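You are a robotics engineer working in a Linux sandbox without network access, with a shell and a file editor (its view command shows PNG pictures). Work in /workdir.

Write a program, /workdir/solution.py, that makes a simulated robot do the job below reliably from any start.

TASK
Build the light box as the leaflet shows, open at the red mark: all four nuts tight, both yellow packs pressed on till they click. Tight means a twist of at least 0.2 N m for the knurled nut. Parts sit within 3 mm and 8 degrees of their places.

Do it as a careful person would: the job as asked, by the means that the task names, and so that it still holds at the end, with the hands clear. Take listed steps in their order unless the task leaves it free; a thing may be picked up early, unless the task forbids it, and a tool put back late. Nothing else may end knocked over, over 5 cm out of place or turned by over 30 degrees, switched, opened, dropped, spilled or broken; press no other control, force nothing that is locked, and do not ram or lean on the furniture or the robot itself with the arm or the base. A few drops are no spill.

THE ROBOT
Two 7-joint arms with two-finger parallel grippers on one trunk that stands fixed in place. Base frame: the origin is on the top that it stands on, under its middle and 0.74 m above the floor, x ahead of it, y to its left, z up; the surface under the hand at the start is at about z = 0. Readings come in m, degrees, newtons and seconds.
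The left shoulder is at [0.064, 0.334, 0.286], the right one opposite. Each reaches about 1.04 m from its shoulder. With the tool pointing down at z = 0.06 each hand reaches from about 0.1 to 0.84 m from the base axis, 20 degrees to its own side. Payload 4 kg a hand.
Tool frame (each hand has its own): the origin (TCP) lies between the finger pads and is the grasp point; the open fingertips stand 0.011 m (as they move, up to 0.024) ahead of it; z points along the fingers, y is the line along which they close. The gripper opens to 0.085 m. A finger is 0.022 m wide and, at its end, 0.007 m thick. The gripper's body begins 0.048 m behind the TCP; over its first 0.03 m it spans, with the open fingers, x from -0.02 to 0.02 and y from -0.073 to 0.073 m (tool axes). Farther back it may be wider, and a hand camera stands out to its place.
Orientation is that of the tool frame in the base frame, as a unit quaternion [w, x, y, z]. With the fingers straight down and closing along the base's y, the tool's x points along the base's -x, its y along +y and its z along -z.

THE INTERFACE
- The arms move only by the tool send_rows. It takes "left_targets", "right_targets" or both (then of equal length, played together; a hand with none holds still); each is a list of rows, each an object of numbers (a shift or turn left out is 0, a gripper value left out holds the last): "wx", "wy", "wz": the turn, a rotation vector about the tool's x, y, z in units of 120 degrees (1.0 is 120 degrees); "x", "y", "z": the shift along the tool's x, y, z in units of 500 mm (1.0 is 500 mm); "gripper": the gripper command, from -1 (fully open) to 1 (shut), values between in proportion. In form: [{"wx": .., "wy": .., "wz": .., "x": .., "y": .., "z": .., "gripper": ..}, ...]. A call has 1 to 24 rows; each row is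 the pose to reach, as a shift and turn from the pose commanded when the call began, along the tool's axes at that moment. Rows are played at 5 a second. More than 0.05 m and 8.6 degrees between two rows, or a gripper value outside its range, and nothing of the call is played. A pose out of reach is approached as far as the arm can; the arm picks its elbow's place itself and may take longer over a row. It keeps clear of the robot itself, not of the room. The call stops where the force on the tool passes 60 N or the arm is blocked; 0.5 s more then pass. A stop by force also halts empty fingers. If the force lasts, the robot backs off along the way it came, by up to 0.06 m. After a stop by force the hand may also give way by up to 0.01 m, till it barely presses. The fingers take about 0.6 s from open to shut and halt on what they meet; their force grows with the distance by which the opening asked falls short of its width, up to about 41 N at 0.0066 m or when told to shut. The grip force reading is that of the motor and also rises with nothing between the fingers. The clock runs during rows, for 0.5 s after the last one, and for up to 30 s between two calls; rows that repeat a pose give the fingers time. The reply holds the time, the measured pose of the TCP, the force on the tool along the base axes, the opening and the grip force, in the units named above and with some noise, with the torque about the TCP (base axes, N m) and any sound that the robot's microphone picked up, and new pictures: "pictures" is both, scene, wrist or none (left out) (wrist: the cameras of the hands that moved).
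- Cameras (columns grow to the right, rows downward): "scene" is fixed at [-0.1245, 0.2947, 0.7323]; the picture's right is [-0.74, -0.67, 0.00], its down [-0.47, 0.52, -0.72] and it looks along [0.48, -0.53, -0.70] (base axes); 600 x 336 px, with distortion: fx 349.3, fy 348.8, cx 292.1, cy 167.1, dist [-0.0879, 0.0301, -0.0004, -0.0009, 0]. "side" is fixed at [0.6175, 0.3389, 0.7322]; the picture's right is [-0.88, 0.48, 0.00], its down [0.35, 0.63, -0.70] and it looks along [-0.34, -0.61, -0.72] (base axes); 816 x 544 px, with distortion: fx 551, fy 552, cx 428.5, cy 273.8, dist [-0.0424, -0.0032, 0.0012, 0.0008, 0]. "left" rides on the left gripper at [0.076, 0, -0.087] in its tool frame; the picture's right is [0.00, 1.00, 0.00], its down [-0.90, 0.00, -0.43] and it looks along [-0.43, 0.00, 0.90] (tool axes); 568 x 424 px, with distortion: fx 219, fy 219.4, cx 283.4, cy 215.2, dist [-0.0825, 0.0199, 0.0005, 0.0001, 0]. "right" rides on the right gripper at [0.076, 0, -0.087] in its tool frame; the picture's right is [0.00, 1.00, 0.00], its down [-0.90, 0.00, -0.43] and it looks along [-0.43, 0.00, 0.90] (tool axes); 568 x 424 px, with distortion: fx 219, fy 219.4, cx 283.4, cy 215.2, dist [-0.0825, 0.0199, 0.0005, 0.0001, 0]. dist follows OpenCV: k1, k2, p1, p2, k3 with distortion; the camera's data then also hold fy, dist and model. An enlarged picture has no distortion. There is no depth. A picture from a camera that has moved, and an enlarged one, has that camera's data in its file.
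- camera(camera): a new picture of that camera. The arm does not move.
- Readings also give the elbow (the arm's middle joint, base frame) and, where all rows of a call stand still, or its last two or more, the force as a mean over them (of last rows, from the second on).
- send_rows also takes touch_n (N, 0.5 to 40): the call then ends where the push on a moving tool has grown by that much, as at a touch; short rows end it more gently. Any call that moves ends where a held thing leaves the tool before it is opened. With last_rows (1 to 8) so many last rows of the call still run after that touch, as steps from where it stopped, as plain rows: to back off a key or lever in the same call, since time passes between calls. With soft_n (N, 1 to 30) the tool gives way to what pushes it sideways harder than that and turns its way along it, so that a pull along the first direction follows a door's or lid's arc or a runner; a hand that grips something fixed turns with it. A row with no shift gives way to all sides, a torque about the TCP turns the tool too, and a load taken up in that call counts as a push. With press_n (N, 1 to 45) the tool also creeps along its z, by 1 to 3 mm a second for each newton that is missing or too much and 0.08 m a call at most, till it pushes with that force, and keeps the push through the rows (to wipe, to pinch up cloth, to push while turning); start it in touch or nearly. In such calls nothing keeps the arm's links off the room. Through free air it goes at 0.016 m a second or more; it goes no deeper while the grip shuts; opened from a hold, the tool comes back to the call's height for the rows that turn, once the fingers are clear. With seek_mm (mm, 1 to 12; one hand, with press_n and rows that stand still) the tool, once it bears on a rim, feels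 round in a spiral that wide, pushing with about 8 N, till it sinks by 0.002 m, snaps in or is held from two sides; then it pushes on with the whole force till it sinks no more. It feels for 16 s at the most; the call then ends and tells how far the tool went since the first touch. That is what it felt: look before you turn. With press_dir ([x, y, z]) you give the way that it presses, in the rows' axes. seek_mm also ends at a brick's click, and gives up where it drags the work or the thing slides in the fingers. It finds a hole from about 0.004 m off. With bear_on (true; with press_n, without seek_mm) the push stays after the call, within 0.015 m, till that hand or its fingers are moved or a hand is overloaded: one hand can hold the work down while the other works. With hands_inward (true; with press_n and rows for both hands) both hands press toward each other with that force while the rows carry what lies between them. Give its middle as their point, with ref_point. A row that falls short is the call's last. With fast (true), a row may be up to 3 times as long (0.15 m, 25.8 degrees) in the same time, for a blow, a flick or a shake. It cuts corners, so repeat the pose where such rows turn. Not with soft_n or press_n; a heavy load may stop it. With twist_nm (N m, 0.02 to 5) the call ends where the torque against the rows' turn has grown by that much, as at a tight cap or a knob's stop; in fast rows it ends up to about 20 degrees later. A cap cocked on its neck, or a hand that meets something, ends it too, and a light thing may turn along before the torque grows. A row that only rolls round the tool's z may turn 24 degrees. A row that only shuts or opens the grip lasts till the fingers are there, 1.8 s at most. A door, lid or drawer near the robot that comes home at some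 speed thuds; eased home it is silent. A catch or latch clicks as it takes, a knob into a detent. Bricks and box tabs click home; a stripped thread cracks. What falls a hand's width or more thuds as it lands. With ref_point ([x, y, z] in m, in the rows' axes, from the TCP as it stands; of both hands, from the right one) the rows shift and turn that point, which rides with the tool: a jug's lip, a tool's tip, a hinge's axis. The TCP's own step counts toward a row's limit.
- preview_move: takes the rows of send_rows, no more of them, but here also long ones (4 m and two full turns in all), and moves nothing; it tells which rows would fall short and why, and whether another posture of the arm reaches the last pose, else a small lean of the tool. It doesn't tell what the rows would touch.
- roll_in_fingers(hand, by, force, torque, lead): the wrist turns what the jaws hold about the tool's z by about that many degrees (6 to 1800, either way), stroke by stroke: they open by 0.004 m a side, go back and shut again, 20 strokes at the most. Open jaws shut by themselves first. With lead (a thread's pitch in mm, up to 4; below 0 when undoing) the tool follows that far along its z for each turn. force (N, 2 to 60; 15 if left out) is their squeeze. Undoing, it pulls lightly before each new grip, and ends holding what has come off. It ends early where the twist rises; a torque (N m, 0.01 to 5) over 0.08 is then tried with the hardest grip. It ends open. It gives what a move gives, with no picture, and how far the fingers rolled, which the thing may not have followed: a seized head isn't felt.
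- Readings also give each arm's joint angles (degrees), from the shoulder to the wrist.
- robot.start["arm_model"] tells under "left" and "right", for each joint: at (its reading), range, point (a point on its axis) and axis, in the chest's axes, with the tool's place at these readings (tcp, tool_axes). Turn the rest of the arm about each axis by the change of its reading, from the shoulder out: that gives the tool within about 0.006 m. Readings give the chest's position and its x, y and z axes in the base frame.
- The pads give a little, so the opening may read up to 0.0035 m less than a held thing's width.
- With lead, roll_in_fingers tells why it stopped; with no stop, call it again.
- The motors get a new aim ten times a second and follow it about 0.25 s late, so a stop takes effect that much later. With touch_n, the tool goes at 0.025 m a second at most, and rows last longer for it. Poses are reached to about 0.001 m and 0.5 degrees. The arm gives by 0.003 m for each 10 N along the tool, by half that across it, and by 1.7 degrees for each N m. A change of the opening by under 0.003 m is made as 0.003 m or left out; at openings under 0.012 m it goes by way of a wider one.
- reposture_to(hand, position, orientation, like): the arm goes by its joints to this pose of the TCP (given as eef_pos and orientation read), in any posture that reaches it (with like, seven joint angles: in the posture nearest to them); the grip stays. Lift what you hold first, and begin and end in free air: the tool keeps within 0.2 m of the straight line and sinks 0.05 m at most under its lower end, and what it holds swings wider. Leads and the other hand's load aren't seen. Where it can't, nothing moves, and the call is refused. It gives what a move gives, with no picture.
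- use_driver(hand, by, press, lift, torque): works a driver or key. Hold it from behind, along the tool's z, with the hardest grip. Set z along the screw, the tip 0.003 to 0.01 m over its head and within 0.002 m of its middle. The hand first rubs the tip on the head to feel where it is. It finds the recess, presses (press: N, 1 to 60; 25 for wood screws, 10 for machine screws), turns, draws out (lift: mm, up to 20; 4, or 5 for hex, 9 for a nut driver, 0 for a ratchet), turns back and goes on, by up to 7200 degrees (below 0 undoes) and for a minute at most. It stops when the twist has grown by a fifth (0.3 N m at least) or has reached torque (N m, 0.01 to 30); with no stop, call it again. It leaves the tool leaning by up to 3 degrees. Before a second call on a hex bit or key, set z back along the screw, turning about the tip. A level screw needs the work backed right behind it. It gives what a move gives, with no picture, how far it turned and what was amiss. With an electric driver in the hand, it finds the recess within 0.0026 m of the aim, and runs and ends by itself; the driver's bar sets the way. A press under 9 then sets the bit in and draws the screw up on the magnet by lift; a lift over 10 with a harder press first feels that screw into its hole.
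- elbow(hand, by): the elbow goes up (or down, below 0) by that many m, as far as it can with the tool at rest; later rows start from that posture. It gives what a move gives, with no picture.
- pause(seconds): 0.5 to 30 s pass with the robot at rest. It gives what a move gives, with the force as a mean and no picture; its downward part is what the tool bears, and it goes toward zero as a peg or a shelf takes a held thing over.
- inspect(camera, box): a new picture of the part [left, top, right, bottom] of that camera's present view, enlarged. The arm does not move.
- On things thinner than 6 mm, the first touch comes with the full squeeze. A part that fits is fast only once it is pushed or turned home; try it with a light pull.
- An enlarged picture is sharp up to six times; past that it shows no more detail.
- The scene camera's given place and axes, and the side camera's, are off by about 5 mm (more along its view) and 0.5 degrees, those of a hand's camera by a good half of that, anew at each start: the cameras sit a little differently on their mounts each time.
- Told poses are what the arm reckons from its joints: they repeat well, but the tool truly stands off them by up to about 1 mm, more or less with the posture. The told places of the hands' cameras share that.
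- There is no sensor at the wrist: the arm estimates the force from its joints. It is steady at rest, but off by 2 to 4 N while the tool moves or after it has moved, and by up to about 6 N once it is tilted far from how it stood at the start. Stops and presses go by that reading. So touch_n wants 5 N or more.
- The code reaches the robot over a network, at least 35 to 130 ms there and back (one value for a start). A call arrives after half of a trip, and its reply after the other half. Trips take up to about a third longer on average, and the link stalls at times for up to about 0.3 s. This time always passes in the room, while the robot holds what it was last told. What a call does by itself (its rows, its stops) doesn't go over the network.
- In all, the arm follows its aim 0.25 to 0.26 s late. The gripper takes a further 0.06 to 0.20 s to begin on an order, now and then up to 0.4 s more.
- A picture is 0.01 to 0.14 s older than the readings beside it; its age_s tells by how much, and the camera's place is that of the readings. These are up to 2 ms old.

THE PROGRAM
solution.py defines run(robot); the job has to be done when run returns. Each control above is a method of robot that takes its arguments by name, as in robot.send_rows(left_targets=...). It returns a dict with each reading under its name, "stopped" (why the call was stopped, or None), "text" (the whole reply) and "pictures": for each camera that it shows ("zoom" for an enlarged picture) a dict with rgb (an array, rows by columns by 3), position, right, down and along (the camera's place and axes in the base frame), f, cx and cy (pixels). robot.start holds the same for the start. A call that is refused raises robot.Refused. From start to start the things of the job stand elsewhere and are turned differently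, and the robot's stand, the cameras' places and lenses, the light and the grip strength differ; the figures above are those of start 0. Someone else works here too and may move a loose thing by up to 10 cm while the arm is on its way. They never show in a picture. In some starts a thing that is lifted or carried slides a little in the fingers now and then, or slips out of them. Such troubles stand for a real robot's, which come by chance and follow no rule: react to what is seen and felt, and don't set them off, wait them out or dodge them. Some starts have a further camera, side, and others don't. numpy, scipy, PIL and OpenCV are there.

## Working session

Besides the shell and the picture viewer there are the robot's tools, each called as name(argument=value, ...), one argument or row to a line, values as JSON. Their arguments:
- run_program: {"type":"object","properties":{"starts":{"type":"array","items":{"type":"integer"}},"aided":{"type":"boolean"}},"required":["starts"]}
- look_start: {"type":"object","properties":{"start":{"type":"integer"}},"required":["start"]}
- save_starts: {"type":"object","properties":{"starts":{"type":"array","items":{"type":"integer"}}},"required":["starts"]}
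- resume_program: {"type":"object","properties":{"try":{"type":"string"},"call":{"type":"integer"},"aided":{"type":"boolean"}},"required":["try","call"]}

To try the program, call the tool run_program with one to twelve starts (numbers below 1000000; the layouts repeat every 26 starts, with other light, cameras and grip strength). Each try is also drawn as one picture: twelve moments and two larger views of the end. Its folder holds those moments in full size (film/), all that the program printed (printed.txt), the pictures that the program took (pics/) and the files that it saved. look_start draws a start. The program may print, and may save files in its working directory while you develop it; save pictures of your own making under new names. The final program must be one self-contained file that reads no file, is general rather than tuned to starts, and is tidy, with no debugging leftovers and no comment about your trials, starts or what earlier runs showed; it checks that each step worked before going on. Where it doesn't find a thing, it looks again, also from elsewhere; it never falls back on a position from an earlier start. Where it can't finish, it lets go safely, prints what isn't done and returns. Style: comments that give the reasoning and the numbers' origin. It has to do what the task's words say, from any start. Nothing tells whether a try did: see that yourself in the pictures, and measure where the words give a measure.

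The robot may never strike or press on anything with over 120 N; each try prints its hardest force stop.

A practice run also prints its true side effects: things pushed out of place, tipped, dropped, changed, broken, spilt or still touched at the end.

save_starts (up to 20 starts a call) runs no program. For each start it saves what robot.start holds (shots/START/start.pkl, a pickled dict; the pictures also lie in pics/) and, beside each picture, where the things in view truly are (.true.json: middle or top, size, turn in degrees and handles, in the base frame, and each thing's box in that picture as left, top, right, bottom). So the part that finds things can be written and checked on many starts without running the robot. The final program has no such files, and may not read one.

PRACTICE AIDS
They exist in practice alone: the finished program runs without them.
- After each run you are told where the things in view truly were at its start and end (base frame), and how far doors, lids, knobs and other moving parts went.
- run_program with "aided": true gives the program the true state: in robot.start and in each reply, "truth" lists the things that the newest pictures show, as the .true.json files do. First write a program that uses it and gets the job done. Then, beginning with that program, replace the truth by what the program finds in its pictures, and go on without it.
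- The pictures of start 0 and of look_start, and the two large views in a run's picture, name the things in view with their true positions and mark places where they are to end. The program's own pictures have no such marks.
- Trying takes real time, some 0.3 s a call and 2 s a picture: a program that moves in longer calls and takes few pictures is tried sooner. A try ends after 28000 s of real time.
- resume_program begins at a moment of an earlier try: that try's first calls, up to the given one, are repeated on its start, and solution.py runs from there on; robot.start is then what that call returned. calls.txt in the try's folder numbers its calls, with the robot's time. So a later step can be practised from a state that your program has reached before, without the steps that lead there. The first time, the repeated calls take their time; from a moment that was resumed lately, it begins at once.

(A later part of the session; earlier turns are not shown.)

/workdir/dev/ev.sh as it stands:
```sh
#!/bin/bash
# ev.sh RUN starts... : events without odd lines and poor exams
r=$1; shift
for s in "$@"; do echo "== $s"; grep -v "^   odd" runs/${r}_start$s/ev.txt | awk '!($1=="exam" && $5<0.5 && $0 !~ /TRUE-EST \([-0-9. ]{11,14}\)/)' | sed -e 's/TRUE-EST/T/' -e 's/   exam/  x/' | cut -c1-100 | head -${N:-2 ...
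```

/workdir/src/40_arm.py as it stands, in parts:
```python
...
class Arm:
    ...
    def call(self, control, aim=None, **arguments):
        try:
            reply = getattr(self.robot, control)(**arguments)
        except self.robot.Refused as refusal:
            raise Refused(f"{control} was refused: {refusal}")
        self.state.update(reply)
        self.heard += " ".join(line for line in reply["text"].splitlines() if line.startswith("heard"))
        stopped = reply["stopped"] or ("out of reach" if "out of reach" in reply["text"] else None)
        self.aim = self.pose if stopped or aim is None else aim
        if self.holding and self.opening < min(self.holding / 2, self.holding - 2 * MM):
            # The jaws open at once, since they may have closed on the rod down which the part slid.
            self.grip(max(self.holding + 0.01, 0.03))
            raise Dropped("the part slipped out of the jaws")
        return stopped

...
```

run_program(
  starts=[0,1,2,3,4,5,6,7,8,9,10,11],
  aided=true,
)

```text
start 0: the program ran to its end; ended at 2113 s after 739 calls; force stops 0; side effects: none; picture: runs/036_start0/film.png
truly, at the start (base frame, m): light box base middle [0.426, -0.219, 0.078], turned -93.0 degrees; grooved post middle [0.486, -0.456, 0.065], turned -92.0 degrees; grooved post middle [0.484, -0.526, 0.065], turned -92.0 degrees; grooved post middle [0.422, -0.454, 0.065], turned -92.0 degrees; grooved post middle [0.42, -0.524, 0.065], turned -92.0 degrees; diffuser panel middle [0.4, 0.035, 0.059], turned -78.0 degrees; diffuser panel middle [0.439, 0.043, 0.059], turned -78.0 degrees; backdrop panel middle [0.478, 0.052, 0.059], turned -78.0 degrees; sample puck middle [0.318, -0.583, 0.012], turned -4.0 degrees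; top rail middle [0.232, 0.046, 0.016], turned -82.0 degrees; light bar middle [0.152, -0.117, 0.008], turned 86.0 degrees; top rail middle [0.287, 0.054, 0.016], turned -82.0 degrees; light bar middle [0.298, -0.238, 0.02], turned -91.0 degrees; knurled nut middle [0.207, -0.362, 0.008], turned 105.0 degrees; knurled nut middle [0.248, -0.434, 0.008], turned 54.0 degrees; knurled nut middle [0.269, -0.382, 0.008], turned 88.0 degrees
truly, at the end (base frame, m): light box base middle [0.427, -0.219, 0.078], turned -94.0 degrees; grooved post middle [0.368, -0.125, 0.069], turned -94.0 degrees; grooved post middle [0.356, -0.305, 0.069], turned -94.0 degrees; grooved post middle [0.486, -0.313, 0.069], turned -94.0 degrees; grooved post middle [0.497, -0.133, 0.069], turned -3.0 degrees; diffuser panel middle [0.432, -0.13, 0.068], turned 176.0 degrees; diffuser panel middle [0.422, -0.309, 0.068], turned 176.0 degrees; backdrop panel middle [0.492, -0.224, 0.068], turned 86.0 degrees; sample puck middle [0.427, -0.219, 0.02], turned -37.0 degrees; top rail middle [0.422, -0.31, 0.128], turned 176.0 degrees; light bar middle [0.492, -0.224, 0.14], turned 86.0 degrees; top rail middle [0.432, -0.129, 0.128], turned 177.0 degrees; light bar middle [0.362, -0.215, 0.14], turned -93.0 degrees; knurled nut middle [0.497, -0.133, 0.152], turned 178.0 degrees; knurled nut middle [0.356, -0.305, 0.152], turned 143.0 degrees; knurled nut middle [0.486, -0.313, 0.152], turned 163.0 degrees
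left 0 calls 737 t 2112.5 events 6

start 1: the program ran to its end; ended at 2595 s after 871 calls; force stops 0; side effects: none; picture: runs/036_start1/film.png
truly, at the start (base frame, m): light box base middle [0.414, -0.236, 0.078], turned -87.0 degrees; grooved post middle [0.472, -0.42, 0.065], turned -90.0 degrees; grooved post middle [0.472, -0.49, 0.065], turned -90.0 degrees; grooved post middle [0.408, -0.42, 0.065], turned -90.0 degrees; grooved post middle [0.408, -0.49, 0.065], turned -90.0 degrees; diffuser panel middle [0.416, 0.013, 0.059], turned -86.0 degrees; diffuser panel middle [0.456, 0.015, 0.059], turned -86.0 degrees; backdrop panel middle [0.496, 0.018, 0.059], turned -86.0 degrees; sample puck middle [0.598, -0.515, 0.012], turned -166.0 degrees; top rail middle [0.253, 0.055, 0.016], turned -90.0 degrees; light bar middle [0.212, -0.214, 0.02], turned -69.0 degrees; top rail middle [0.309, 0.054, 0.016], turned -90.0 degrees; light bar middle [0.263, -0.195, 0.02], turned -69.0 degrees; knurled nut middle [0.143, -0.374, 0.008], turned 174.0 degrees; knurled nut middle [0.196, -0.423, 0.008], turned -49.0 degrees; knurled nut middle [0.255, -0.363, 0.008], turned -104.0 degrees
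truly, at the end (base frame, m): light box base middle [0.413, -0.237, 0.078], turned -87.0 degrees; grooved post middle [0.344, -0.15, 0.069], turned -87.0 degrees; grooved post middle [0.353, -0.33, 0.069], turned -88.0 degrees; grooved post middle [0.483, -0.324, 0.069], turned -87.0 degrees; grooved post middle [0.474, -0.144, 0.069], turned -86.0 degrees; diffuser panel middle [0.418, -0.327, 0.068], turned -177.0 degrees; diffuser panel middle [0.409, -0.147, 0.068], turned -178.0 degrees; backdrop panel middle [0.479, -0.234, 0.068], turned -87.0 degrees; sample puck middle [0.414, -0.237, 0.02], turned -88.0 degrees; top rail middle [0.417, -0.326, 0.128], turned -177.0 degrees; light bar middle [0.479, -0.234, 0.14], turned -87.0 degrees; top rail middle [0.409, -0.147, 0.128], turned -177.0 degrees; light bar middle [0.348, -0.24, 0.14], turned -87.0 degrees; knurled nut middle [0.482, -0.323, 0.152], turned 89.0 degrees; knurled nut middle [0.344, -0.15, 0.152], turned 38.0 degrees; knurled nut middle [0.474, -0.144, 0.152], turned 39.0 degrees
left 0 calls 869 t 2595.3 events 22

start 2: the program ran to its end; ended at 2120 s after 703 calls; force stops 0; side effects: none; picture: runs/036_start2/film.png
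truly, at the start (base frame, m): light box base middle [0.424, -0.24, 0.078], turned 84.0 degrees; grooved post middle [0.492, -0.413, 0.065], turned -103.0 degrees; grooved post middle [0.477, -0.481, 0.065], turned -103.0 degrees; grooved post middle [0.43, -0.399, 0.065], turned -103.0 degrees; grooved post middle [0.415, -0.467, 0.065], turned -103.0 degrees; diffuser panel middle [0.388, 0.0, 0.059], turned -87.0 degrees; diffuser panel middle [0.428, 0.002, 0.059], turned -87.0 degrees; backdrop panel middle [0.468, 0.004, 0.059], turned -87.0 degrees; sample puck middle [0.346, -0.577, 0.012], turned -131.0 degrees; top rail middle [0.258, 0.006, 0.016], turned -97.0 degrees; light bar middle [0.171, -0.139, 0.008], turned 81.0 degrees; top rail middle [0.314, 0.0, 0.016], turned -97.0 degrees; light bar middle [0.154, -0.452, 0.008], turned -81.0 degrees; knurled nut middle [0.288, -0.359, 0.008], turned -35.0 degrees; knurled nut middle [0.222, -0.394, 0.008], turned 129.0 degrees; knurled nut middle [0.274, -0.414, 0.008], turned 87.0 degrees
truly, at the end (base frame, m): light box base middle [0.424, -0.24, 0.078], turned 84.0 degrees; grooved post middle [0.349, -0.323, 0.069], turned 174.0 degrees; grooved post middle [0.368, -0.144, 0.069], turned -97.0 degrees; grooved post middle [0.478, -0.337, 0.069], turned -96.0 degrees; grooved post middle [0.498, -0.157, 0.069], turned -6.0 degrees; diffuser panel middle [0.414, -0.33, 0.068], turned 174.0 degrees; diffuser panel middle [0.434, -0.15, 0.068], turned 174.0 degrees; backdrop panel middle [0.358, -0.234, 0.068], turned -96.0 degrees; sample puck middle [0.424, -0.24, 0.02], turned -166.0 degrees; top rail middle [0.433, -0.15, 0.128], turned 174.0 degrees; light bar middle [0.36, -0.232, 0.14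], turned 84.0 degrees; top rail middle [0.415, -0.33, 0.128], turned 174.0 degrees; light bar middle [0.488, -0.247, 0.14], turned 84.0 degrees; knurled nut middle [0.35, -0.323, 0.152], turned 108.0 degrees; knurled nut middle [0.369, -0.144, 0.152], turned -162.0 degrees; knurled nut middle [0.498, -0.158, 0.152], turned 159.0 degrees
left 0 calls 701 t 2120.2 events 9

start 3: the program ran to its end; ended at 2133 s after 738 calls; force stops 0; side effects: none; picture: runs/036_start3/film.png
truly, at the start (base frame, m): light box base middle [0.42, -0.216, 0.078], turned 90.0 degrees; grooved post middle [0.488, -0.448, 0.065], turned -95.0 degrees; grooved post middle [0.482, -0.518, 0.065], turned -95.0 degrees; grooved post middle [0.424, -0.442, 0.065], turned -95.0 degrees; grooved post middle [0.418, -0.512, 0.065], turned -95.0 degrees; diffuser panel middle [0.403, 0.031, 0.059], turned -102.0 degrees; diffuser panel middle [0.442, 0.022, 0.059], turned -102.0 degrees; backdrop panel middle [0.481, 0.014, 0.059], turned -102.0 degrees; sample puck middle [0.28, -0.591, 0.012], turned 50.0 degrees; top rail middle [0.218, 0.016, 0.016], turned -129.0 degrees; light bar middle [0.243, -0.234, 0.02], turned -86.0 degrees; top rail middle [0.261, -0.02, 0.016], turned -129.0 degrees; light bar middle [0.145, -0.285, 0.008], turned 88.0 degrees; knurled nut middle [0.257, -0.495, 0.008], turned 3.0 degrees; knurled nut middle [0.433, -0.37, 0.008], turned -154.0 degrees; knurled nut middle [0.258, -0.395, 0.008], turned -167.0 degrees
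truly, at the end (base frame, m): light box base middle [0.42, -0.217, 0.078], turned 90.0 degrees; grooved post middle [0.485, -0.306, 0.069], turned -90.0 degrees; grooved post middle [0.485, -0.126, 0.069], turned -90.0 degrees; grooved post middle [0.355, -0.127, 0.069], turned -90.0 degrees; grooved post middle [0.355, -0.307, 0.069], turned -90.0 degrees; diffuser panel middle [0.42, -0.307, 0.068], turned -180.0 degrees; diffuser panel middle [0.42, -0.126, 0.068], turned -180.0 degrees; backdrop panel middle [0.355, -0.217, 0.068], turned -90.0 degrees; sample puck middle [0.42, -0.217, 0.02], turned 5.0 degrees; top rail middle [0.42, -0.307, 0.128], turned -180.0 degrees; light bar middle [0.356, -0.217, 0.14], turned -90.0 degrees; top rail middle [0.42, -0.127, 0.128], turned -180.0 degrees; light bar middle [0.485, -0.216, 0.14], turned 90.0 degrees; knurled nut middle [0.355, -0.307, 0.152], turned -141.0 degrees; knurled nut middle [0.485, -0.306, 0.152], turned 97.0 degrees; knurled nut middle [0.355, -0.127, 0.152], turned -31.0 degrees
left 0 calls 736 t 2133.2 events 7

start 4: the program ran to its end; ended at 2465 s after 847 calls; force stops 0; side effects: none; picture: runs/036_start4/film.png
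truly, at the start (base frame, m): light box base middle [0.358, -0.296, 0.078], turned -87.0 degrees; grooved post middle [0.431, -0.448, 0.065], turned -75.0 degrees; grooved post middle [0.449, -0.516, 0.065], turned -75.0 degrees; grooved post middle [0.369, -0.465, 0.065], turned -75.0 degrees; grooved post middle [0.388, -0.533, 0.065], turned -75.0 degrees; diffuser panel middle [0.36, -0.064, 0.059], turned -79.0 degrees; diffuser panel middle [0.399, -0.057, 0.059], turned -79.0 degrees; backdrop panel middle [0.438, -0.049, 0.059], turned -79.0 degrees; sample puck middle [0.307, -0.627, 0.012], turned 115.0 degrees; top rail middle [0.191, 0.002, 0.016], turned -130.0 degrees; light bar middle [0.164, -0.272, 0.02], turned -79.0 degrees; top rail middle [0.234, -0.033, 0.016], turned -130.0 degrees; light bar middle [0.217, -0.261, 0.02], turned -79.0 degrees; knurled nut middle [0.058, -0.481, 0.008], turned 103.0 degrees; knurled nut middle [0.175, -0.424, 0.008], turned -73.0 degrees; knurled nut middle [0.239, -0.433, 0.008], turned -107.0 degrees
truly, at the end (base frame, m): light box base middle [0.358, -0.296, 0.078], turned -87.0 degrees; grooved post middle [0.418, -0.202, 0.069], turned 4.0 degrees; grooved post middle [0.427, -0.382, 0.069], turned 3.0 degrees; grooved post middle [0.288, -0.209, 0.069], turned -87.0 degrees; grooved post middle [0.298, -0.39, 0.069], turned -87.0 degrees; diffuser panel middle [0.353, -0.206, 0.068], turned -177.0 degrees; diffuser panel middle [0.362, -0.386, 0.068], turned -177.0 degrees; backdrop panel middle [0.423, -0.293, 0.068], turned -87.0 degrees; sample puck middle [0.359, -0.296, 0.02], turned 44.0 degrees; top rail middle [0.353, -0.206, 0.128], turned -177.0 degrees; light bar middle [0.424, -0.293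, 0.14], turned -87.0 degrees; top rail middle [0.363, -0.385, 0.128], turned -177.0 degrees; light bar middle [0.294, -0.299, 0.14], turned -87.0 degrees; knurled nut middle [0.418, -0.202, 0.152], turned -146.0 degrees; knurled nut middle [0.428, -0.382, 0.152], turned -139.0 degrees; knurled nut middle [0.298, -0.389, 0.152], turned -117.0 degrees
left 0 calls 845 t 2464.8 events 14

start 5: the program ran to its end; ended at 2058 s after 679 calls; force stops 0; side effects: none; picture: runs/036_start5/film.png
truly, at the start (base frame, m): light box base middle [0.427, -0.018, 0.078], turned -88.0 degrees; grooved post middle [0.476, -0.183, 0.065], turned -90.0 degrees; grooved post middle [0.477, -0.253, 0.065], turned -90.0 degrees; grooved post middle [0.412, -0.184, 0.065], turned -90.0 degrees; grooved post middle [0.413, -0.254, 0.065], turned -90.0 degrees; diffuser panel middle [0.413, 0.227, 0.059], turned -98.0 degrees; diffuser panel middle [0.453, 0.222, 0.059], turned -98.0 degrees; backdrop panel middle [0.492, 0.217, 0.059], turned -98.0 degrees; sample puck middle [0.404, -0.333, 0.012], turned -99.0 degrees; top rail middle [0.21, 0.194, 0.016], turned -79.0 degrees; light bar middle [0.218, -0.017, 0.02], turned -92.0 degrees; top rail middle [0.265, 0.205, 0.016], turned -79.0 degrees; light bar middle [0.272, -0.019, 0.02], turned -92.0 degrees; knurled nut middle [0.104, -0.197, 0.008], turned 103.0 degrees; knurled nut middle [0.292, -0.371, 0.008], turned 7.0 degrees; knurled nut middle [0.295, -0.207, 0.008], turned -95.0 degrees
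truly, at the end (base frame, m): light box base middle [0.427, -0.018, 0.078], turned -89.0 degrees; grooved post middle [0.49, 0.074, 0.069], turned -88.0 degrees; grooved post middle [0.36, 0.07, 0.069], turned 2.0 degrees; grooved post middle [0.494, -0.106, 0.069], turned 1.0 degrees; grooved post middle [0.364, -0.109, 0.069], turned -89.0 degrees; diffuser panel middle [0.429, -0.108, 0.068], turned -178.0 degrees; diffuser panel middle [0.425, 0.072, 0.068], turned -179.0 degrees; backdrop panel middle [0.492, -0.016, 0.068], turned 91.0 degrees; sample puck middle [0.427, -0.018, 0.02], turned 158.0 degrees; top rail middle [0.429, -0.107, 0.128], turned -178.0 degrees; light bar middle [0.492, -0.016, 0.14], turned -89.0 degrees; top rail middle [0.425, 0.073, 0.128], turned -178.0 degrees; light bar middle [0.362, -0.019, 0.14], turned -89.0 degrees; knurled nut middle [0.49, 0.074, 0.152], turned 98.0 degrees; knurled nut middle [0.364, -0.109, 0.152], turned 12.0 degrees; knurled nut middle [0.36, 0.071, 0.152], turned -59.0 degrees
left 0 calls 677 t 2057.7 events 10

start 6: the program ran to its end; ended at 2298 s after 821 calls; force stops 0; side effects: none; picture: runs/036_start6/film.png
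truly, at the start (base frame, m): light box base middle [0.424, -0.13, 0.078], turned -94.0 degrees; grooved post middle [0.5, -0.298, 0.065], turned -92.0 degrees; grooved post middle [0.497, -0.368, 0.065], turned -92.0 degrees; grooved post middle [0.436, -0.295, 0.065], turned -92.0 degrees; grooved post middle [0.433, -0.365, 0.065], turned -92.0 degrees; diffuser panel middle [0.406, 0.107, 0.059], turned -99.0 degrees; diffuser panel middle [0.446, 0.101, 0.059], turned -99.0 degrees; backdrop panel middle [0.486, 0.095, 0.059], turned -99.0 degrees; sample puck middle [0.43, -0.468, 0.012], turned 145.0 degrees; top rail middle [0.196, 0.091, 0.016], turned -52.0 degrees; light bar middle [0.234, -0.106, 0.02], turned -94.0 degrees; top rail middle [0.241, 0.125, 0.016], turned -52.0 degrees; light bar middle [0.14, -0.165, 0.008], turned -116.0 degrees; knurled nut middle [0.287, -0.218, 0.008], turned 164.0 degrees; knurled nut middle [0.121, -0.406, 0.008], turned -94.0 degrees; knurled nut middle [0.234, -0.254, 0.008], turned -31.0 degrees
truly, at the end (base frame, m): light box base middle [0.423, -0.13, 0.078], turned -95.0 degrees; grooved post middle [0.496, -0.046, 0.069], turned 86.0 degrees; grooved post middle [0.481, -0.226, 0.069], turned -95.0 degrees; grooved post middle [0.351, -0.215, 0.069], turned -95.0 degrees; grooved post middle [0.367, -0.035, 0.069], turned -5.0 degrees; diffuser panel middle [0.432, -0.04, 0.068], turned 175.0 degrees; diffuser panel middle [0.416, -0.221, 0.068], turned 175.0 degrees; backdrop panel middle [0.489, -0.137, 0.068], turned 85.0 degrees; sample puck middle [0.423, -0.131, 0.02], turned 140.0 degrees; top rail middle [0.416, -0.22, 0.128], turned 175.0 degrees; light bar middle [0.488, -0.136, 0.14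], turned -95.0 degrees; top rail middle [0.431, -0.04, 0.128], turned 175.0 degrees; light bar middle [0.359, -0.125, 0.14], turned -95.0 degrees; knurled nut middle [0.481, -0.225, 0.152], turned 157.0 degrees; knurled nut middle [0.496, -0.046, 0.152], turned -35.0 degrees; knurled nut middle [0.351, -0.215, 0.152], turned 61.0 degrees
left 0 calls 819 t 2297.5 events 10

start 7: the program ran to its end; ended at 2074 s after 716 calls; force stops 0; side effects: none; picture: runs/036_start7/film.png
truly, at the start (base frame, m): light box base middle [0.422, -0.125, 0.078], turned -82.0 degrees; grooved post middle [0.488, -0.314, 0.065], turned -98.0 degrees; grooved post middle [0.479, -0.383, 0.065], turned -98.0 degrees; grooved post middle [0.425, -0.305, 0.065], turned -98.0 degrees; grooved post middle [0.415, -0.375, 0.065], turned -98.0 degrees; diffuser panel middle [0.388, 0.134, 0.059], turned -85.0 degrees; diffuser panel middle [0.428, 0.138, 0.059], turned -85.0 degrees; backdrop panel middle [0.468, 0.141, 0.059], turned -85.0 degrees; sample puck middle [0.458, -0.495, 0.012], turned 122.0 degrees; top rail middle [0.23, 0.076, 0.016], turned -95.0 degrees; light bar middle [0.162, -0.037, 0.008], turned -92.0 degrees; top rail middle [0.286, 0.071, 0.016], turned -95.0 degrees; light bar middle [0.294, -0.128, 0.02], turned -90.0 degrees; knurled nut middle [0.206, -0.298, 0.008], turned -73.0 degrees; knurled nut middle [0.216, -0.354, 0.008], turned -138.0 degrees; knurled nut middle [0.174, -0.178, 0.008], turned -139.0 degrees
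truly, at the end (base frame, m): light box base middle [0.421, -0.124, 0.078], turned -82.0 degrees; grooved post middle [0.498, -0.205, 0.069], turned -83.0 degrees; grooved post middle [0.345, -0.044, 0.069], turned -82.0 degrees; grooved post middle [0.474, -0.026, 0.069], turned -82.0 degrees; grooved post middle [0.369, -0.222, 0.069], turned -83.0 degrees; diffuser panel middle [0.41, -0.035, 0.068], turned -172.0 degrees; diffuser panel middle [0.434, -0.214, 0.068], turned -172.0 degrees; backdrop panel middle [0.487, -0.115, 0.068], turned -82.0 degrees; sample puck middle [0.422, -0.125, 0.02], turned -170.0 degrees; top rail middle [0.434, -0.214, 0.128], turned -172.0 degrees; light bar middle [0.358, -0.133, 0.14], turned -82.0 degrees; top rail middle [0.409, -0.035, 0.128], turned -173.0 degrees; light bar middle [0.486, -0.116, 0.14], turned -82.0 degrees; knurled nut middle [0.474, -0.026, 0.152], turned -80.0 degrees; knurled nut middle [0.498, -0.205, 0.152], turned -52.0 degrees; knurled nut middle [0.369, -0.222, 0.152], turned -124.0 degrees
left 0 calls 714 t 2073.6 events 6

start 8: the program ran to its end; ended at 1953 s after 690 calls; force stops 0; side effects: none; picture: runs/036_start8/film.png
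truly, at the start (base frame, m): light box base middle [0.435, -0.025, 0.078], turned -90.0 degrees; grooved post middle [0.479, -0.233, 0.065], turned -91.0 degrees; grooved post middle [0.478, -0.303, 0.065], turned -91.0 degrees; grooved post middle [0.415, -0.232, 0.065], turned -91.0 degrees; grooved post middle [0.414, -0.302, 0.065], turned -91.0 degrees; diffuser panel middle [0.363, 0.201, 0.059], turned -96.0 degrees; diffuser panel middle [0.403, 0.197, 0.059], turned -96.0 degrees; backdrop panel middle [0.442, 0.193, 0.059], turned -96.0 degrees; sample puck middle [0.227, -0.393, 0.012], turned 72.0 degrees; top rail middle [0.216, 0.24, 0.016], turned -110.0 degrees; light bar middle [0.215, -0.013, 0.02], turned -58.0 degrees; top rail middle [0.268, 0.22, 0.016], turned -110.0 degrees; light bar middle [0.261, 0.016, 0.02], turned -58.0 degrees; knurled nut middle [0.157, -0.216, 0.008], turned -169.0 degrees; knurled nut middle [0.319, -0.36, 0.008], turned -86.0 degrees; knurled nut middle [0.256, -0.214, 0.008], turned -77.0 degrees
truly, at the end (base frame, m): light box base middle [0.435, -0.025, 0.078], turned -90.0 degrees; grooved post middle [0.37, -0.115, 0.069], turned -91.0 degrees; grooved post middle [0.371, 0.066, 0.069], turned -1.0 degrees; grooved post middle [0.501, 0.065, 0.069], turned -1.0 degrees; grooved post middle [0.5, -0.116, 0.069], turned -1.0 degrees; diffuser panel middle [0.436, 0.066, 0.068], turned 180.0 degrees; diffuser panel middle [0.435, -0.115, 0.068], turned 180.0 degrees; backdrop panel middle [0.501, -0.026, 0.068], turned -90.0 degrees; sample puck middle [0.435, -0.025, 0.02], turned -168.0 degrees; top rail middle [0.437, 0.065, 0.128], turned 180.0 degrees; light bar middle [0.5, -0.026, 0.14], turned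 -90.0 degrees; top rail middle [0.434, -0.115, 0.128], turned 180.0 degrees; light bar middle [0.37, -0.024, 0.14], turned -90.0 degrees; knurled nut middle [0.501, 0.065, 0.152], turned -153.0 degrees; knurled nut middle [0.369, -0.114, 0.152], turned -53.0 degrees; knurled nut middle [0.371, 0.066, 0.152], turned -42.0 degrees
left 1 calls 688 t 1953.1 events 14

start 9: the program ran to its end; ended at 2399 s after 887 calls; force stops 0; side effects: none; picture: runs/036_start9/film.png
truly, at the start (base frame, m): light box base middle [0.415, -0.042, 0.078], turned -90.0 degrees; grooved post middle [0.471, -0.183, 0.065], turned -86.0 degrees; grooved post middle [0.476, -0.253, 0.065], turned -86.0 degrees; grooved post middle [0.407, -0.188, 0.065], turned -86.0 degrees; grooved post middle [0.413, -0.258, 0.065], turned -86.0 degrees; diffuser panel middle [0.378, 0.231, 0.059], turned -100.0 degrees; diffuser panel middle [0.417, 0.224, 0.059], turned -100.0 degrees; backdrop panel middle [0.456, 0.217, 0.059], turned -100.0 degrees; sample puck middle [0.507, -0.387, 0.012], turned -165.0 degrees; top rail middle [0.19, 0.212, 0.016], turned -92.0 degrees; light bar middle [0.238, -0.005, 0.02], turned -94.0 degrees; top rail middle [0.246, 0.21, 0.016], turned -92.0 degrees; light bar middle [0.292, -0.008, 0.02], turned -94.0 degrees; knurled nut middle [0.19, -0.179, 0.008], turned -151.0 degrees; knurled nut middle [0.077, -0.117, 0.008], turned 176.0 degrees; knurled nut middle [0.271, -0.219, 0.008], turned -174.0 degrees
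truly, at the end (base frame, m): light box base middle [0.416, -0.042, 0.078], turned -90.0 degrees; grooved post middle [0.482, 0.048, 0.069], turned 180.0 degrees; grooved post middle [0.351, 0.049, 0.069], turned 0.0 degrees; grooved post middle [0.481, -0.132, 0.069], turned 0.0 degrees; grooved post middle [0.35, -0.132, 0.069], turned -91.0 degrees; diffuser panel middle [0.415, -0.133, 0.068], turned 180.0 degrees; diffuser panel middle [0.416, 0.049, 0.068], turned 180.0 degrees; backdrop panel middle [0.482, -0.042, 0.068], turned -90.0 degrees; sample puck middle [0.416, -0.042, 0.02], turned 164.0 degrees; top rail middle [0.417, 0.048, 0.128], turned 180.0 degrees; light bar middle [0.481, -0.042, 0.14], turned -91.0 degrees; top rail middle [0.416, -0.132, 0.128], turned 180.0 degrees; light bar middle [0.351, -0.042, 0.14], turned -91.0 degrees; knurled nut middle [0.35, -0.131, 0.152], turned -134.0 degrees; knurled nut middle [0.481, 0.048, 0.152], turned 58.0 degrees; knurled nut middle [0.351, 0.049, 0.152], turned -108.0 degrees
left 0 calls 885 t 2398.9 events 10

start 10: the program ran to its end; ended at 1222 s after 418 calls; force stops 0; side effects: none; picture: runs/036_start10/film.png
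truly, at the start (base frame, m): light box base middle [0.426, -0.014, 0.078], turned -93.0 degrees; grooved post middle [0.494, -0.184, 0.065], turned -92.0 degrees; grooved post middle [0.491, -0.254, 0.065], turned -92.0 degrees; grooved post middle [0.43, -0.181, 0.065], turned -92.0 degrees; grooved post middle [0.428, -0.251, 0.065], turned -92.0 degrees; diffuser panel middle [0.386, 0.237, 0.059], turned -87.0 degrees; diffuser panel middle [0.426, 0.239, 0.059], turned -87.0 degrees; backdrop panel middle [0.466, 0.241, 0.059], turned -87.0 degrees; sample puck middle [0.048, -0.204, 0.012], turned -53.0 degrees; top rail middle [0.262, 0.211, 0.016], turned -81.0 degrees; light bar middle [0.237, 0.015, 0.02], turned -103.0 degrees; top rail middle [0.317, 0.22, 0.016], turned -81.0 degrees; light bar middle [0.151, 0.065, 0.008], turned -97.0 degrees; knurled nut middle [0.142, -0.079, 0.008], turned 28.0 degrees; knurled nut middle [0.251, -0.318, 0.008], turned -17.0 degrees; knurled nut middle [0.358, -0.281, 0.008], turned 132.0 degrees
truly, at the end (base frame, m): light box base middle [0.426, -0.014, 0.078], turned -93.0 degrees; grooved post middle [0.494, -0.184, 0.065], turned -92.0 degrees; grooved post middle [0.491, -0.254, 0.065], turned -92.0 degrees; grooved post middle [0.43, -0.181, 0.065], turned -92.0 degrees; grooved post middle [0.428, -0.251, 0.065], turned -92.0 degrees; diffuser panel middle [0.386, 0.237, 0.059], turned -87.0 degrees; diffuser panel middle [0.426, 0.239, 0.059], turned -87.0 degrees; backdrop panel middle [0.466, 0.241, 0.059], turned -87.0 degrees; sample puck middle [-0.016, -0.187, 0.012], turned -52.0 degrees; top rail middle [0.262, 0.211, 0.016], turned -81.0 degrees; light bar middle [0.237, 0.015, 0.02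], turned -103.0 degrees; top rail middle [0.317, 0.22, 0.016], turned -81.0 degrees; light bar middle [0.151, 0.065, 0.008], turned -97.0 degrees; knurled nut middle [0.142, -0.079, 0.008], turned 28.0 degrees; knurled nut middle [0.251, -0.318, 0.008], turned -17.0 degrees; knurled nut middle [0.358, -0.281, 0.008], turned 132.0 degrees
left 18 calls 416 t 1221.8 events 53

start 11: the program ran to its end; ended at 2223 s after 705 calls; force stops 0; side effects: none; picture: runs/036_start11/film.png
truly, at the start (base frame, m): light box base middle [0.418, -0.223, 0.078], turned -91.0 degrees; grooved post middle [0.499, -0.382, 0.065], turned -98.0 degrees; grooved post middle [0.489, -0.451, 0.065], turned -98.0 degrees; grooved post middle [0.436, -0.373, 0.065], turned -98.0 degrees; grooved post middle [0.426, -0.442, 0.065], turned -98.0 degrees; diffuser panel middle [0.416, 0.029, 0.059], turned -88.0 degrees; diffuser panel middle [0.456, 0.031, 0.059], turned -88.0 degrees; backdrop panel middle [0.496, 0.033, 0.059], turned -88.0 degrees; sample puck middle [0.17, -0.356, 0.012], turned 94.0 degrees; top rail middle [0.269, 0.048, 0.016], turned -84.0 degrees; light bar middle [0.244, -0.205, 0.02], turned -87.0 degrees; top rail middle [0.325, 0.055, 0.016], turned -84.0 degrees; light bar middle [0.297, -0.202, 0.02], turned -87.0 degrees; knurled nut middle [0.323, -0.545, 0.008], turned -94.0 degrees; knurled nut middle [0.089, -0.468, 0.008], turned 24.0 degrees; knurled nut middle [0.254, -0.385, 0.008], turned -71.0 degrees
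truly, at the end (base frame, m): light box base middle [0.417, -0.224, 0.078], turned -91.0 degrees; grooved post middle [0.484, -0.135, 0.069], turned 90.0 degrees; grooved post middle [0.353, -0.133, 0.069], turned -91.0 degrees; grooved post middle [0.481, -0.315, 0.069], turned -1.0 degrees; grooved post middle [0.351, -0.313, 0.069], turned -92.0 degrees; diffuser panel middle [0.418, -0.134, 0.068], turned 179.0 degrees; diffuser panel middle [0.416, -0.314, 0.068], turned 180.0 degrees; backdrop panel middle [0.483, -0.225, 0.068], turned -91.0 degrees; sample puck middle [0.417, -0.223, 0.02], turned -178.0 degrees; top rail middle [0.416, -0.313, 0.128], turned 179.0 degrees; light bar middle [0.353, -0.223, 0.14], turned -91.0 degrees; top rail middle [0.419, -0.134, 0.128], turned 179.0 degrees; light bar middle [0.483, -0.225, 0.14], turned -91.0 degrees; knurled nut middle [0.351, -0.313, 0.152], turned -5.0 degrees; knurled nut middle [0.483, -0.135, 0.152], turned 106.0 degrees; knurled nut middle [0.481, -0.315, 0.152], turned 7.0 degrees
left 0 calls 703 t 2222.4 events 8
```

```bash
cd /workdir
for s in 0 1 2 3 4 5 6 7 9 11; do echo "== $s: $(grep -v '^   ' runs/036_start$s/ev.txt | grep -v 'is built' | sed -e 's/INJECTED/INJ/' -e 's/(.*//' -e 's/the part slipped out of the jaws/SLIP/' | tr '\n' ';')"; done; N=20 dev/ev.sh 036 8; N=24 dev/ev.sh 036 10
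```

```text
== 0: 488 pack: INJ rise ;622 pack: the pack didn't click;685 pack: INJ rise ;
== 1: 149 backdrop: no backdrop is in sight that the hand can get at;223 diffuser: no diffuser is in sight that the hand can get at;374 nut: the nut isn't where it was;506 nut: the hand can't get at the nut;520 nut: the hand can't get at the nut;534 nut: the hand can't get at the nut;560 nut: SLIP;618 nut: SLIP;755 pack: INJ rise ;821 pack: INJ rise ;
== 2: 59 post: SLIP;492 nut: SLIP;566 pack: INJ rise ;647 pack: SLIP;
== 3: 502 pack: INJ rise ;587 pack: INJ swing ;683 pack: SLIP;
== 4: 528 pack: SLIP;565 pack: INJ rise ;634 pack: INJ rise ;725 pack: the jaws didn't close on the pack;759 pack: SLIP;793 pack: the hand was stopped on its way up;795 pack: SLIP;
== 5: 410 nut: SLIP;512 pack: the pack isn't where it was;551 pack: INJ rise ;623 pack: INJ rise ;
== 6: 429 nut: the jaws didn't close on the nut;540 pack: INJ rise ;594 pack: the pack lay on its side;659 pack: INJ rise ;775 pack: the pack didn't click;
== 7: 487 pack: INJ rise ;551 pack: INJ rise ;667 pack: the pack didn't click;
== 9: 489 pack: INJ rise ;559 pack: INJ rise ;669 pack: the jaws didn't close on the pack;702 pack: SLIP;840 pack: the pack didn't click;
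== 11: 36 puck: SLIP;521 pack: INJ rise ;595 pack: the pack lay on its side;653 pack: INJ rise ;
== 8
488 pack: INJECTED box (495.0 -23.4 195.2)
  x 126 pack q 0.67 (494.3 -22.8 156.4) tilt 3 T (5.7 -3.2 -16.4) tilt 0
554 pack: INJECTED rise (134.2 -283.5 189.5)
  x 138 pack q 0.88 (85.5 -274.4 11.1) tilt 6 
571 pack: the hand can't get at the pack
585 pack: the hand can't get at the pack
600 pack: the hand can't get at the pack
614 pack: the hand can't get at the pack
629 pack: the hand can't get at the pack
644 pack: the hand can't get at the pack
658 pack: the hand can't get at the pack
673 pack: the hand can't get at the pack
687 pack: the hand can't get at the pack
688 not done: pack
== 10
30 puck: the puck isn't where it was
71 puck: no puck is in sight that the hand can get at
116 puck: no puck is in sight that the hand can get at
159 puck: no puck is in sight that the hand can get at
204 puck: no puck is in sight that the hand can get at
243 puck: no puck is in sight that the hand can get at
287 puck: no puck is in sight that the hand can get at
326 puck: no puck is in sight that the hand can get at
  x 111 puck q 0.64 (-12.0 -188.9 18.8) tilt 5 T (-4.0 1.9 -6.8) tilt 0
369 puck: the puck isn't where it was
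415 puck: no puck is in sight that the hand can get at
416 not done: puck, post, post, post, post, backdrop, diffuser, diffuser, rail, rail, light bar, lig
```

```bash
cd /workdir && wc -l src/* && cat build.sh && cat src/10_base.py src/20_shapes.py
```

```text
   91 src/10_base.py
   83 src/20_shapes.py
  194 src/25_parts.py
  182 src/30_vision.py
  131 src/40_arm.py
  201 src/50_scene.py
  166 src/60_plan.py
  304 src/70_job.py
  337 src/80_build.py
 1689 total
#!/bin/bash
# build.sh [dev files...] : src/*.py + the given files -> solution.py
cat /workdir/src/*.py "$@" > /workdir/solution.py && python -m py_compile /workdir/solution.py
from contextlib import suppress
from copy import copy
from itertools import islice

import cv2
import numpy as np
from scipy import fft
from scipy.ndimage import distance_transform_edt
from scipy.optimize import least_squares
from scipy.spatial.transform import Rotation

MM = 0.001
UP = np.array([0.0, 0.0, 1.0])


class Trouble(Exception):
    """A step went wrong in a way that its caller may try again."""


# ---------------------------------------------------------------- geometry

def frame(p=(0, 0, 0), R=None):
    T = np.eye(4)
    T[:3, 3] = p
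    if R is not None:
        T[:3, :3] = R
    return T


def rot(axis, degrees):
    return frame(R=Rotation.from_euler(axis, degrees, degrees=True).as_matrix())


def flat(x, y, z, yaw):
    return frame((x, y, z)) @ rot("z", yaw)


def shifted(T, d):
    return frame(d) @ T


def inv(T):
    return frame(-T[:3, :3].T @ T[:3, 3], T[:3, :3].T)


def apply(T, P):
    return np.asarray(P, float) @ T[:3, :3].T + T[:3, 3]


def twist(v):
    """Six numbers (shift in m, rotation vector in rad) as a frame."""
    return frame(v[:3], Rotation.from_rotvec(v[3:]).as_matrix())


def untwist(T):
    return np.r_[T[:3, 3], Rotation.from_matrix(T[:3, :3]).as_rotvec()]


def yaw_of(T):
    return np.degrees(np.arctan2(T[1, 0], T[0, 0]))


def upright(T):
    return flat(*T[:3, 3], yaw_of(T))


def wrap(angle, period=360.0):
    return (angle + period / 2) % period - period / 2


def apart(A, B):
    return np.linalg.norm(A[:2, 3] - B[:2, 3])


def unit(v):
    return v / np.maximum(np.linalg.norm(v, axis=-1, keepdims=True), 1e-12)


def hand_pose(p, yaw, lean=0.0):
    """Fingers down, the hand camera on the side that yaw points to; lean tips
    the wrist toward the camera's side, about the line along which the jaws close."""
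    return flat(*p, yaw) @ rot("y", lean) @ rot("x", 180)


def above(hand, height):
    """The hand drawn back upward in the plane of its pads, as it has to for a part that leans sideways."""
    return shifted(hand, unit(UP - hand[:3, 1] * hand[2, 1]) * height)


def lean_of(T):
    return np.degrees(np.arctan2(-T[2, 0], -T[2, 2]))


# ---------------------------------------------------------------- shapes

def rectangle(lx, ly, x=0.0, y=0.0):
    return np.array([(-1, -1), (1, -1), (1, 1), (-1, 1)]) * [lx / 2, ly / 2] + [x, y]


def circle(diameter, x=0.0, y=0.0, n=24):
    a = np.arange(n) * 2 * np.pi / n
    return np.c_[np.cos(a), np.sin(a)] * diameter / 2 + [x, y]


class Solid:
    """An upright convex prism; it hides what is behind it and must not be run into."""

    def __init__(self, outline, z0, z1):
        side = np.roll(outline, -1, 0) - outline
        out = unit(np.c_[side[:, 1], -side[:, 0], np.zeros(len(side))])
        self.normals = np.vstack([out, UP, -UP])
        self.offsets = np.r_[(out[:, :2] * outline).sum(1), z1, -z0]
        self.corners = np.array([(x, y, z) for x, y in outline for z in (z0, z1)])

    def moved(self, T):
        new = copy(self)
        new.normals, new.corners = self.normals @ T[:3, :3].T, apply(T, self.corners)
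        new.offsets = self.offsets + new.normals @ T[:3, 3]
        return new

    def distance(self, P):
        return (P @ self.normals.T - self.offsets).max(-1)

    def hides(self, eye, P, grow):
        start = self.normals @ eye - self.offsets - grow
        rate = (P - eye) @ self.normals.T
        t = -start / np.where(np.abs(rate) < 1e-9, 1e-9, rate)
        enter = np.where(rate < 0, t, -np.inf).max(1)
        leave = np.where(rate >= 0, t, np.inf).min(1)
        return (enter < leave) & (enter < 1) & (leave > 0)


class Shape:
    """A part as solids and as points along its edges, each with the edge's
    direction and the normals of the two faces that meet there.  The origin is
    the middle of the underside, x runs along the length."""

    def __init__(self, solids=()):
        self.solids = list(solids)
        self.points = np.zeros((0, 4, 3))

    def moved(self, T):
        new = Shape(solid.moved(T) for solid in self.solids)
        new.points = self.points @ T[:3, :3].T
        new.points[:, 0] += T[:3, 3]
        return new

    def edge(self, a, b, face1, face2, step):
        a, b = np.array(a, float), np.array(b, float)
        n = max(1, round(np.linalg.norm(b - a) / step))
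        new = [(a + (b - a) * (i + 0.5) / n, unit(b - a), face1, face2) for i in range(n)]
        self.points = np.concatenate([self.points, np.array(new, float)])
        return self

    def rim(self, outline, z, step, up=1, out=1):
        """The edge round a top (up=1) or bottom face; out=-1 for a hole, 0 for a print."""
        for a, b in zip(outline, np.roll(outline, -1, 0)):
            side = unit(np.array([b[1] - a[1], a[0] - b[0], 0])) * out if out else UP
            self.edge([*a, z], [*b, z], UP * up, side, step)
        return self

    def solid(self, outline, z0, z1):
        self.solids.append(Solid(outline, z0, z1))
        return self

    def sides(self, outline, z0, z1, step):
        faces = Solid(outline, z0, z1).normals[:-2]
        for i, corner in enumerate(outline):
            self.edge([*corner, z0], [*corner, z1], faces[i], faces[i - 1], step)
        return self

    def block(self, outline, z0, z1, step):
        self.solid(outline, z0, z1).rim(outline, z1, step).rim(outline, z0, step, up=-1)
        return self.sides(outline, z0, z1, step)
```

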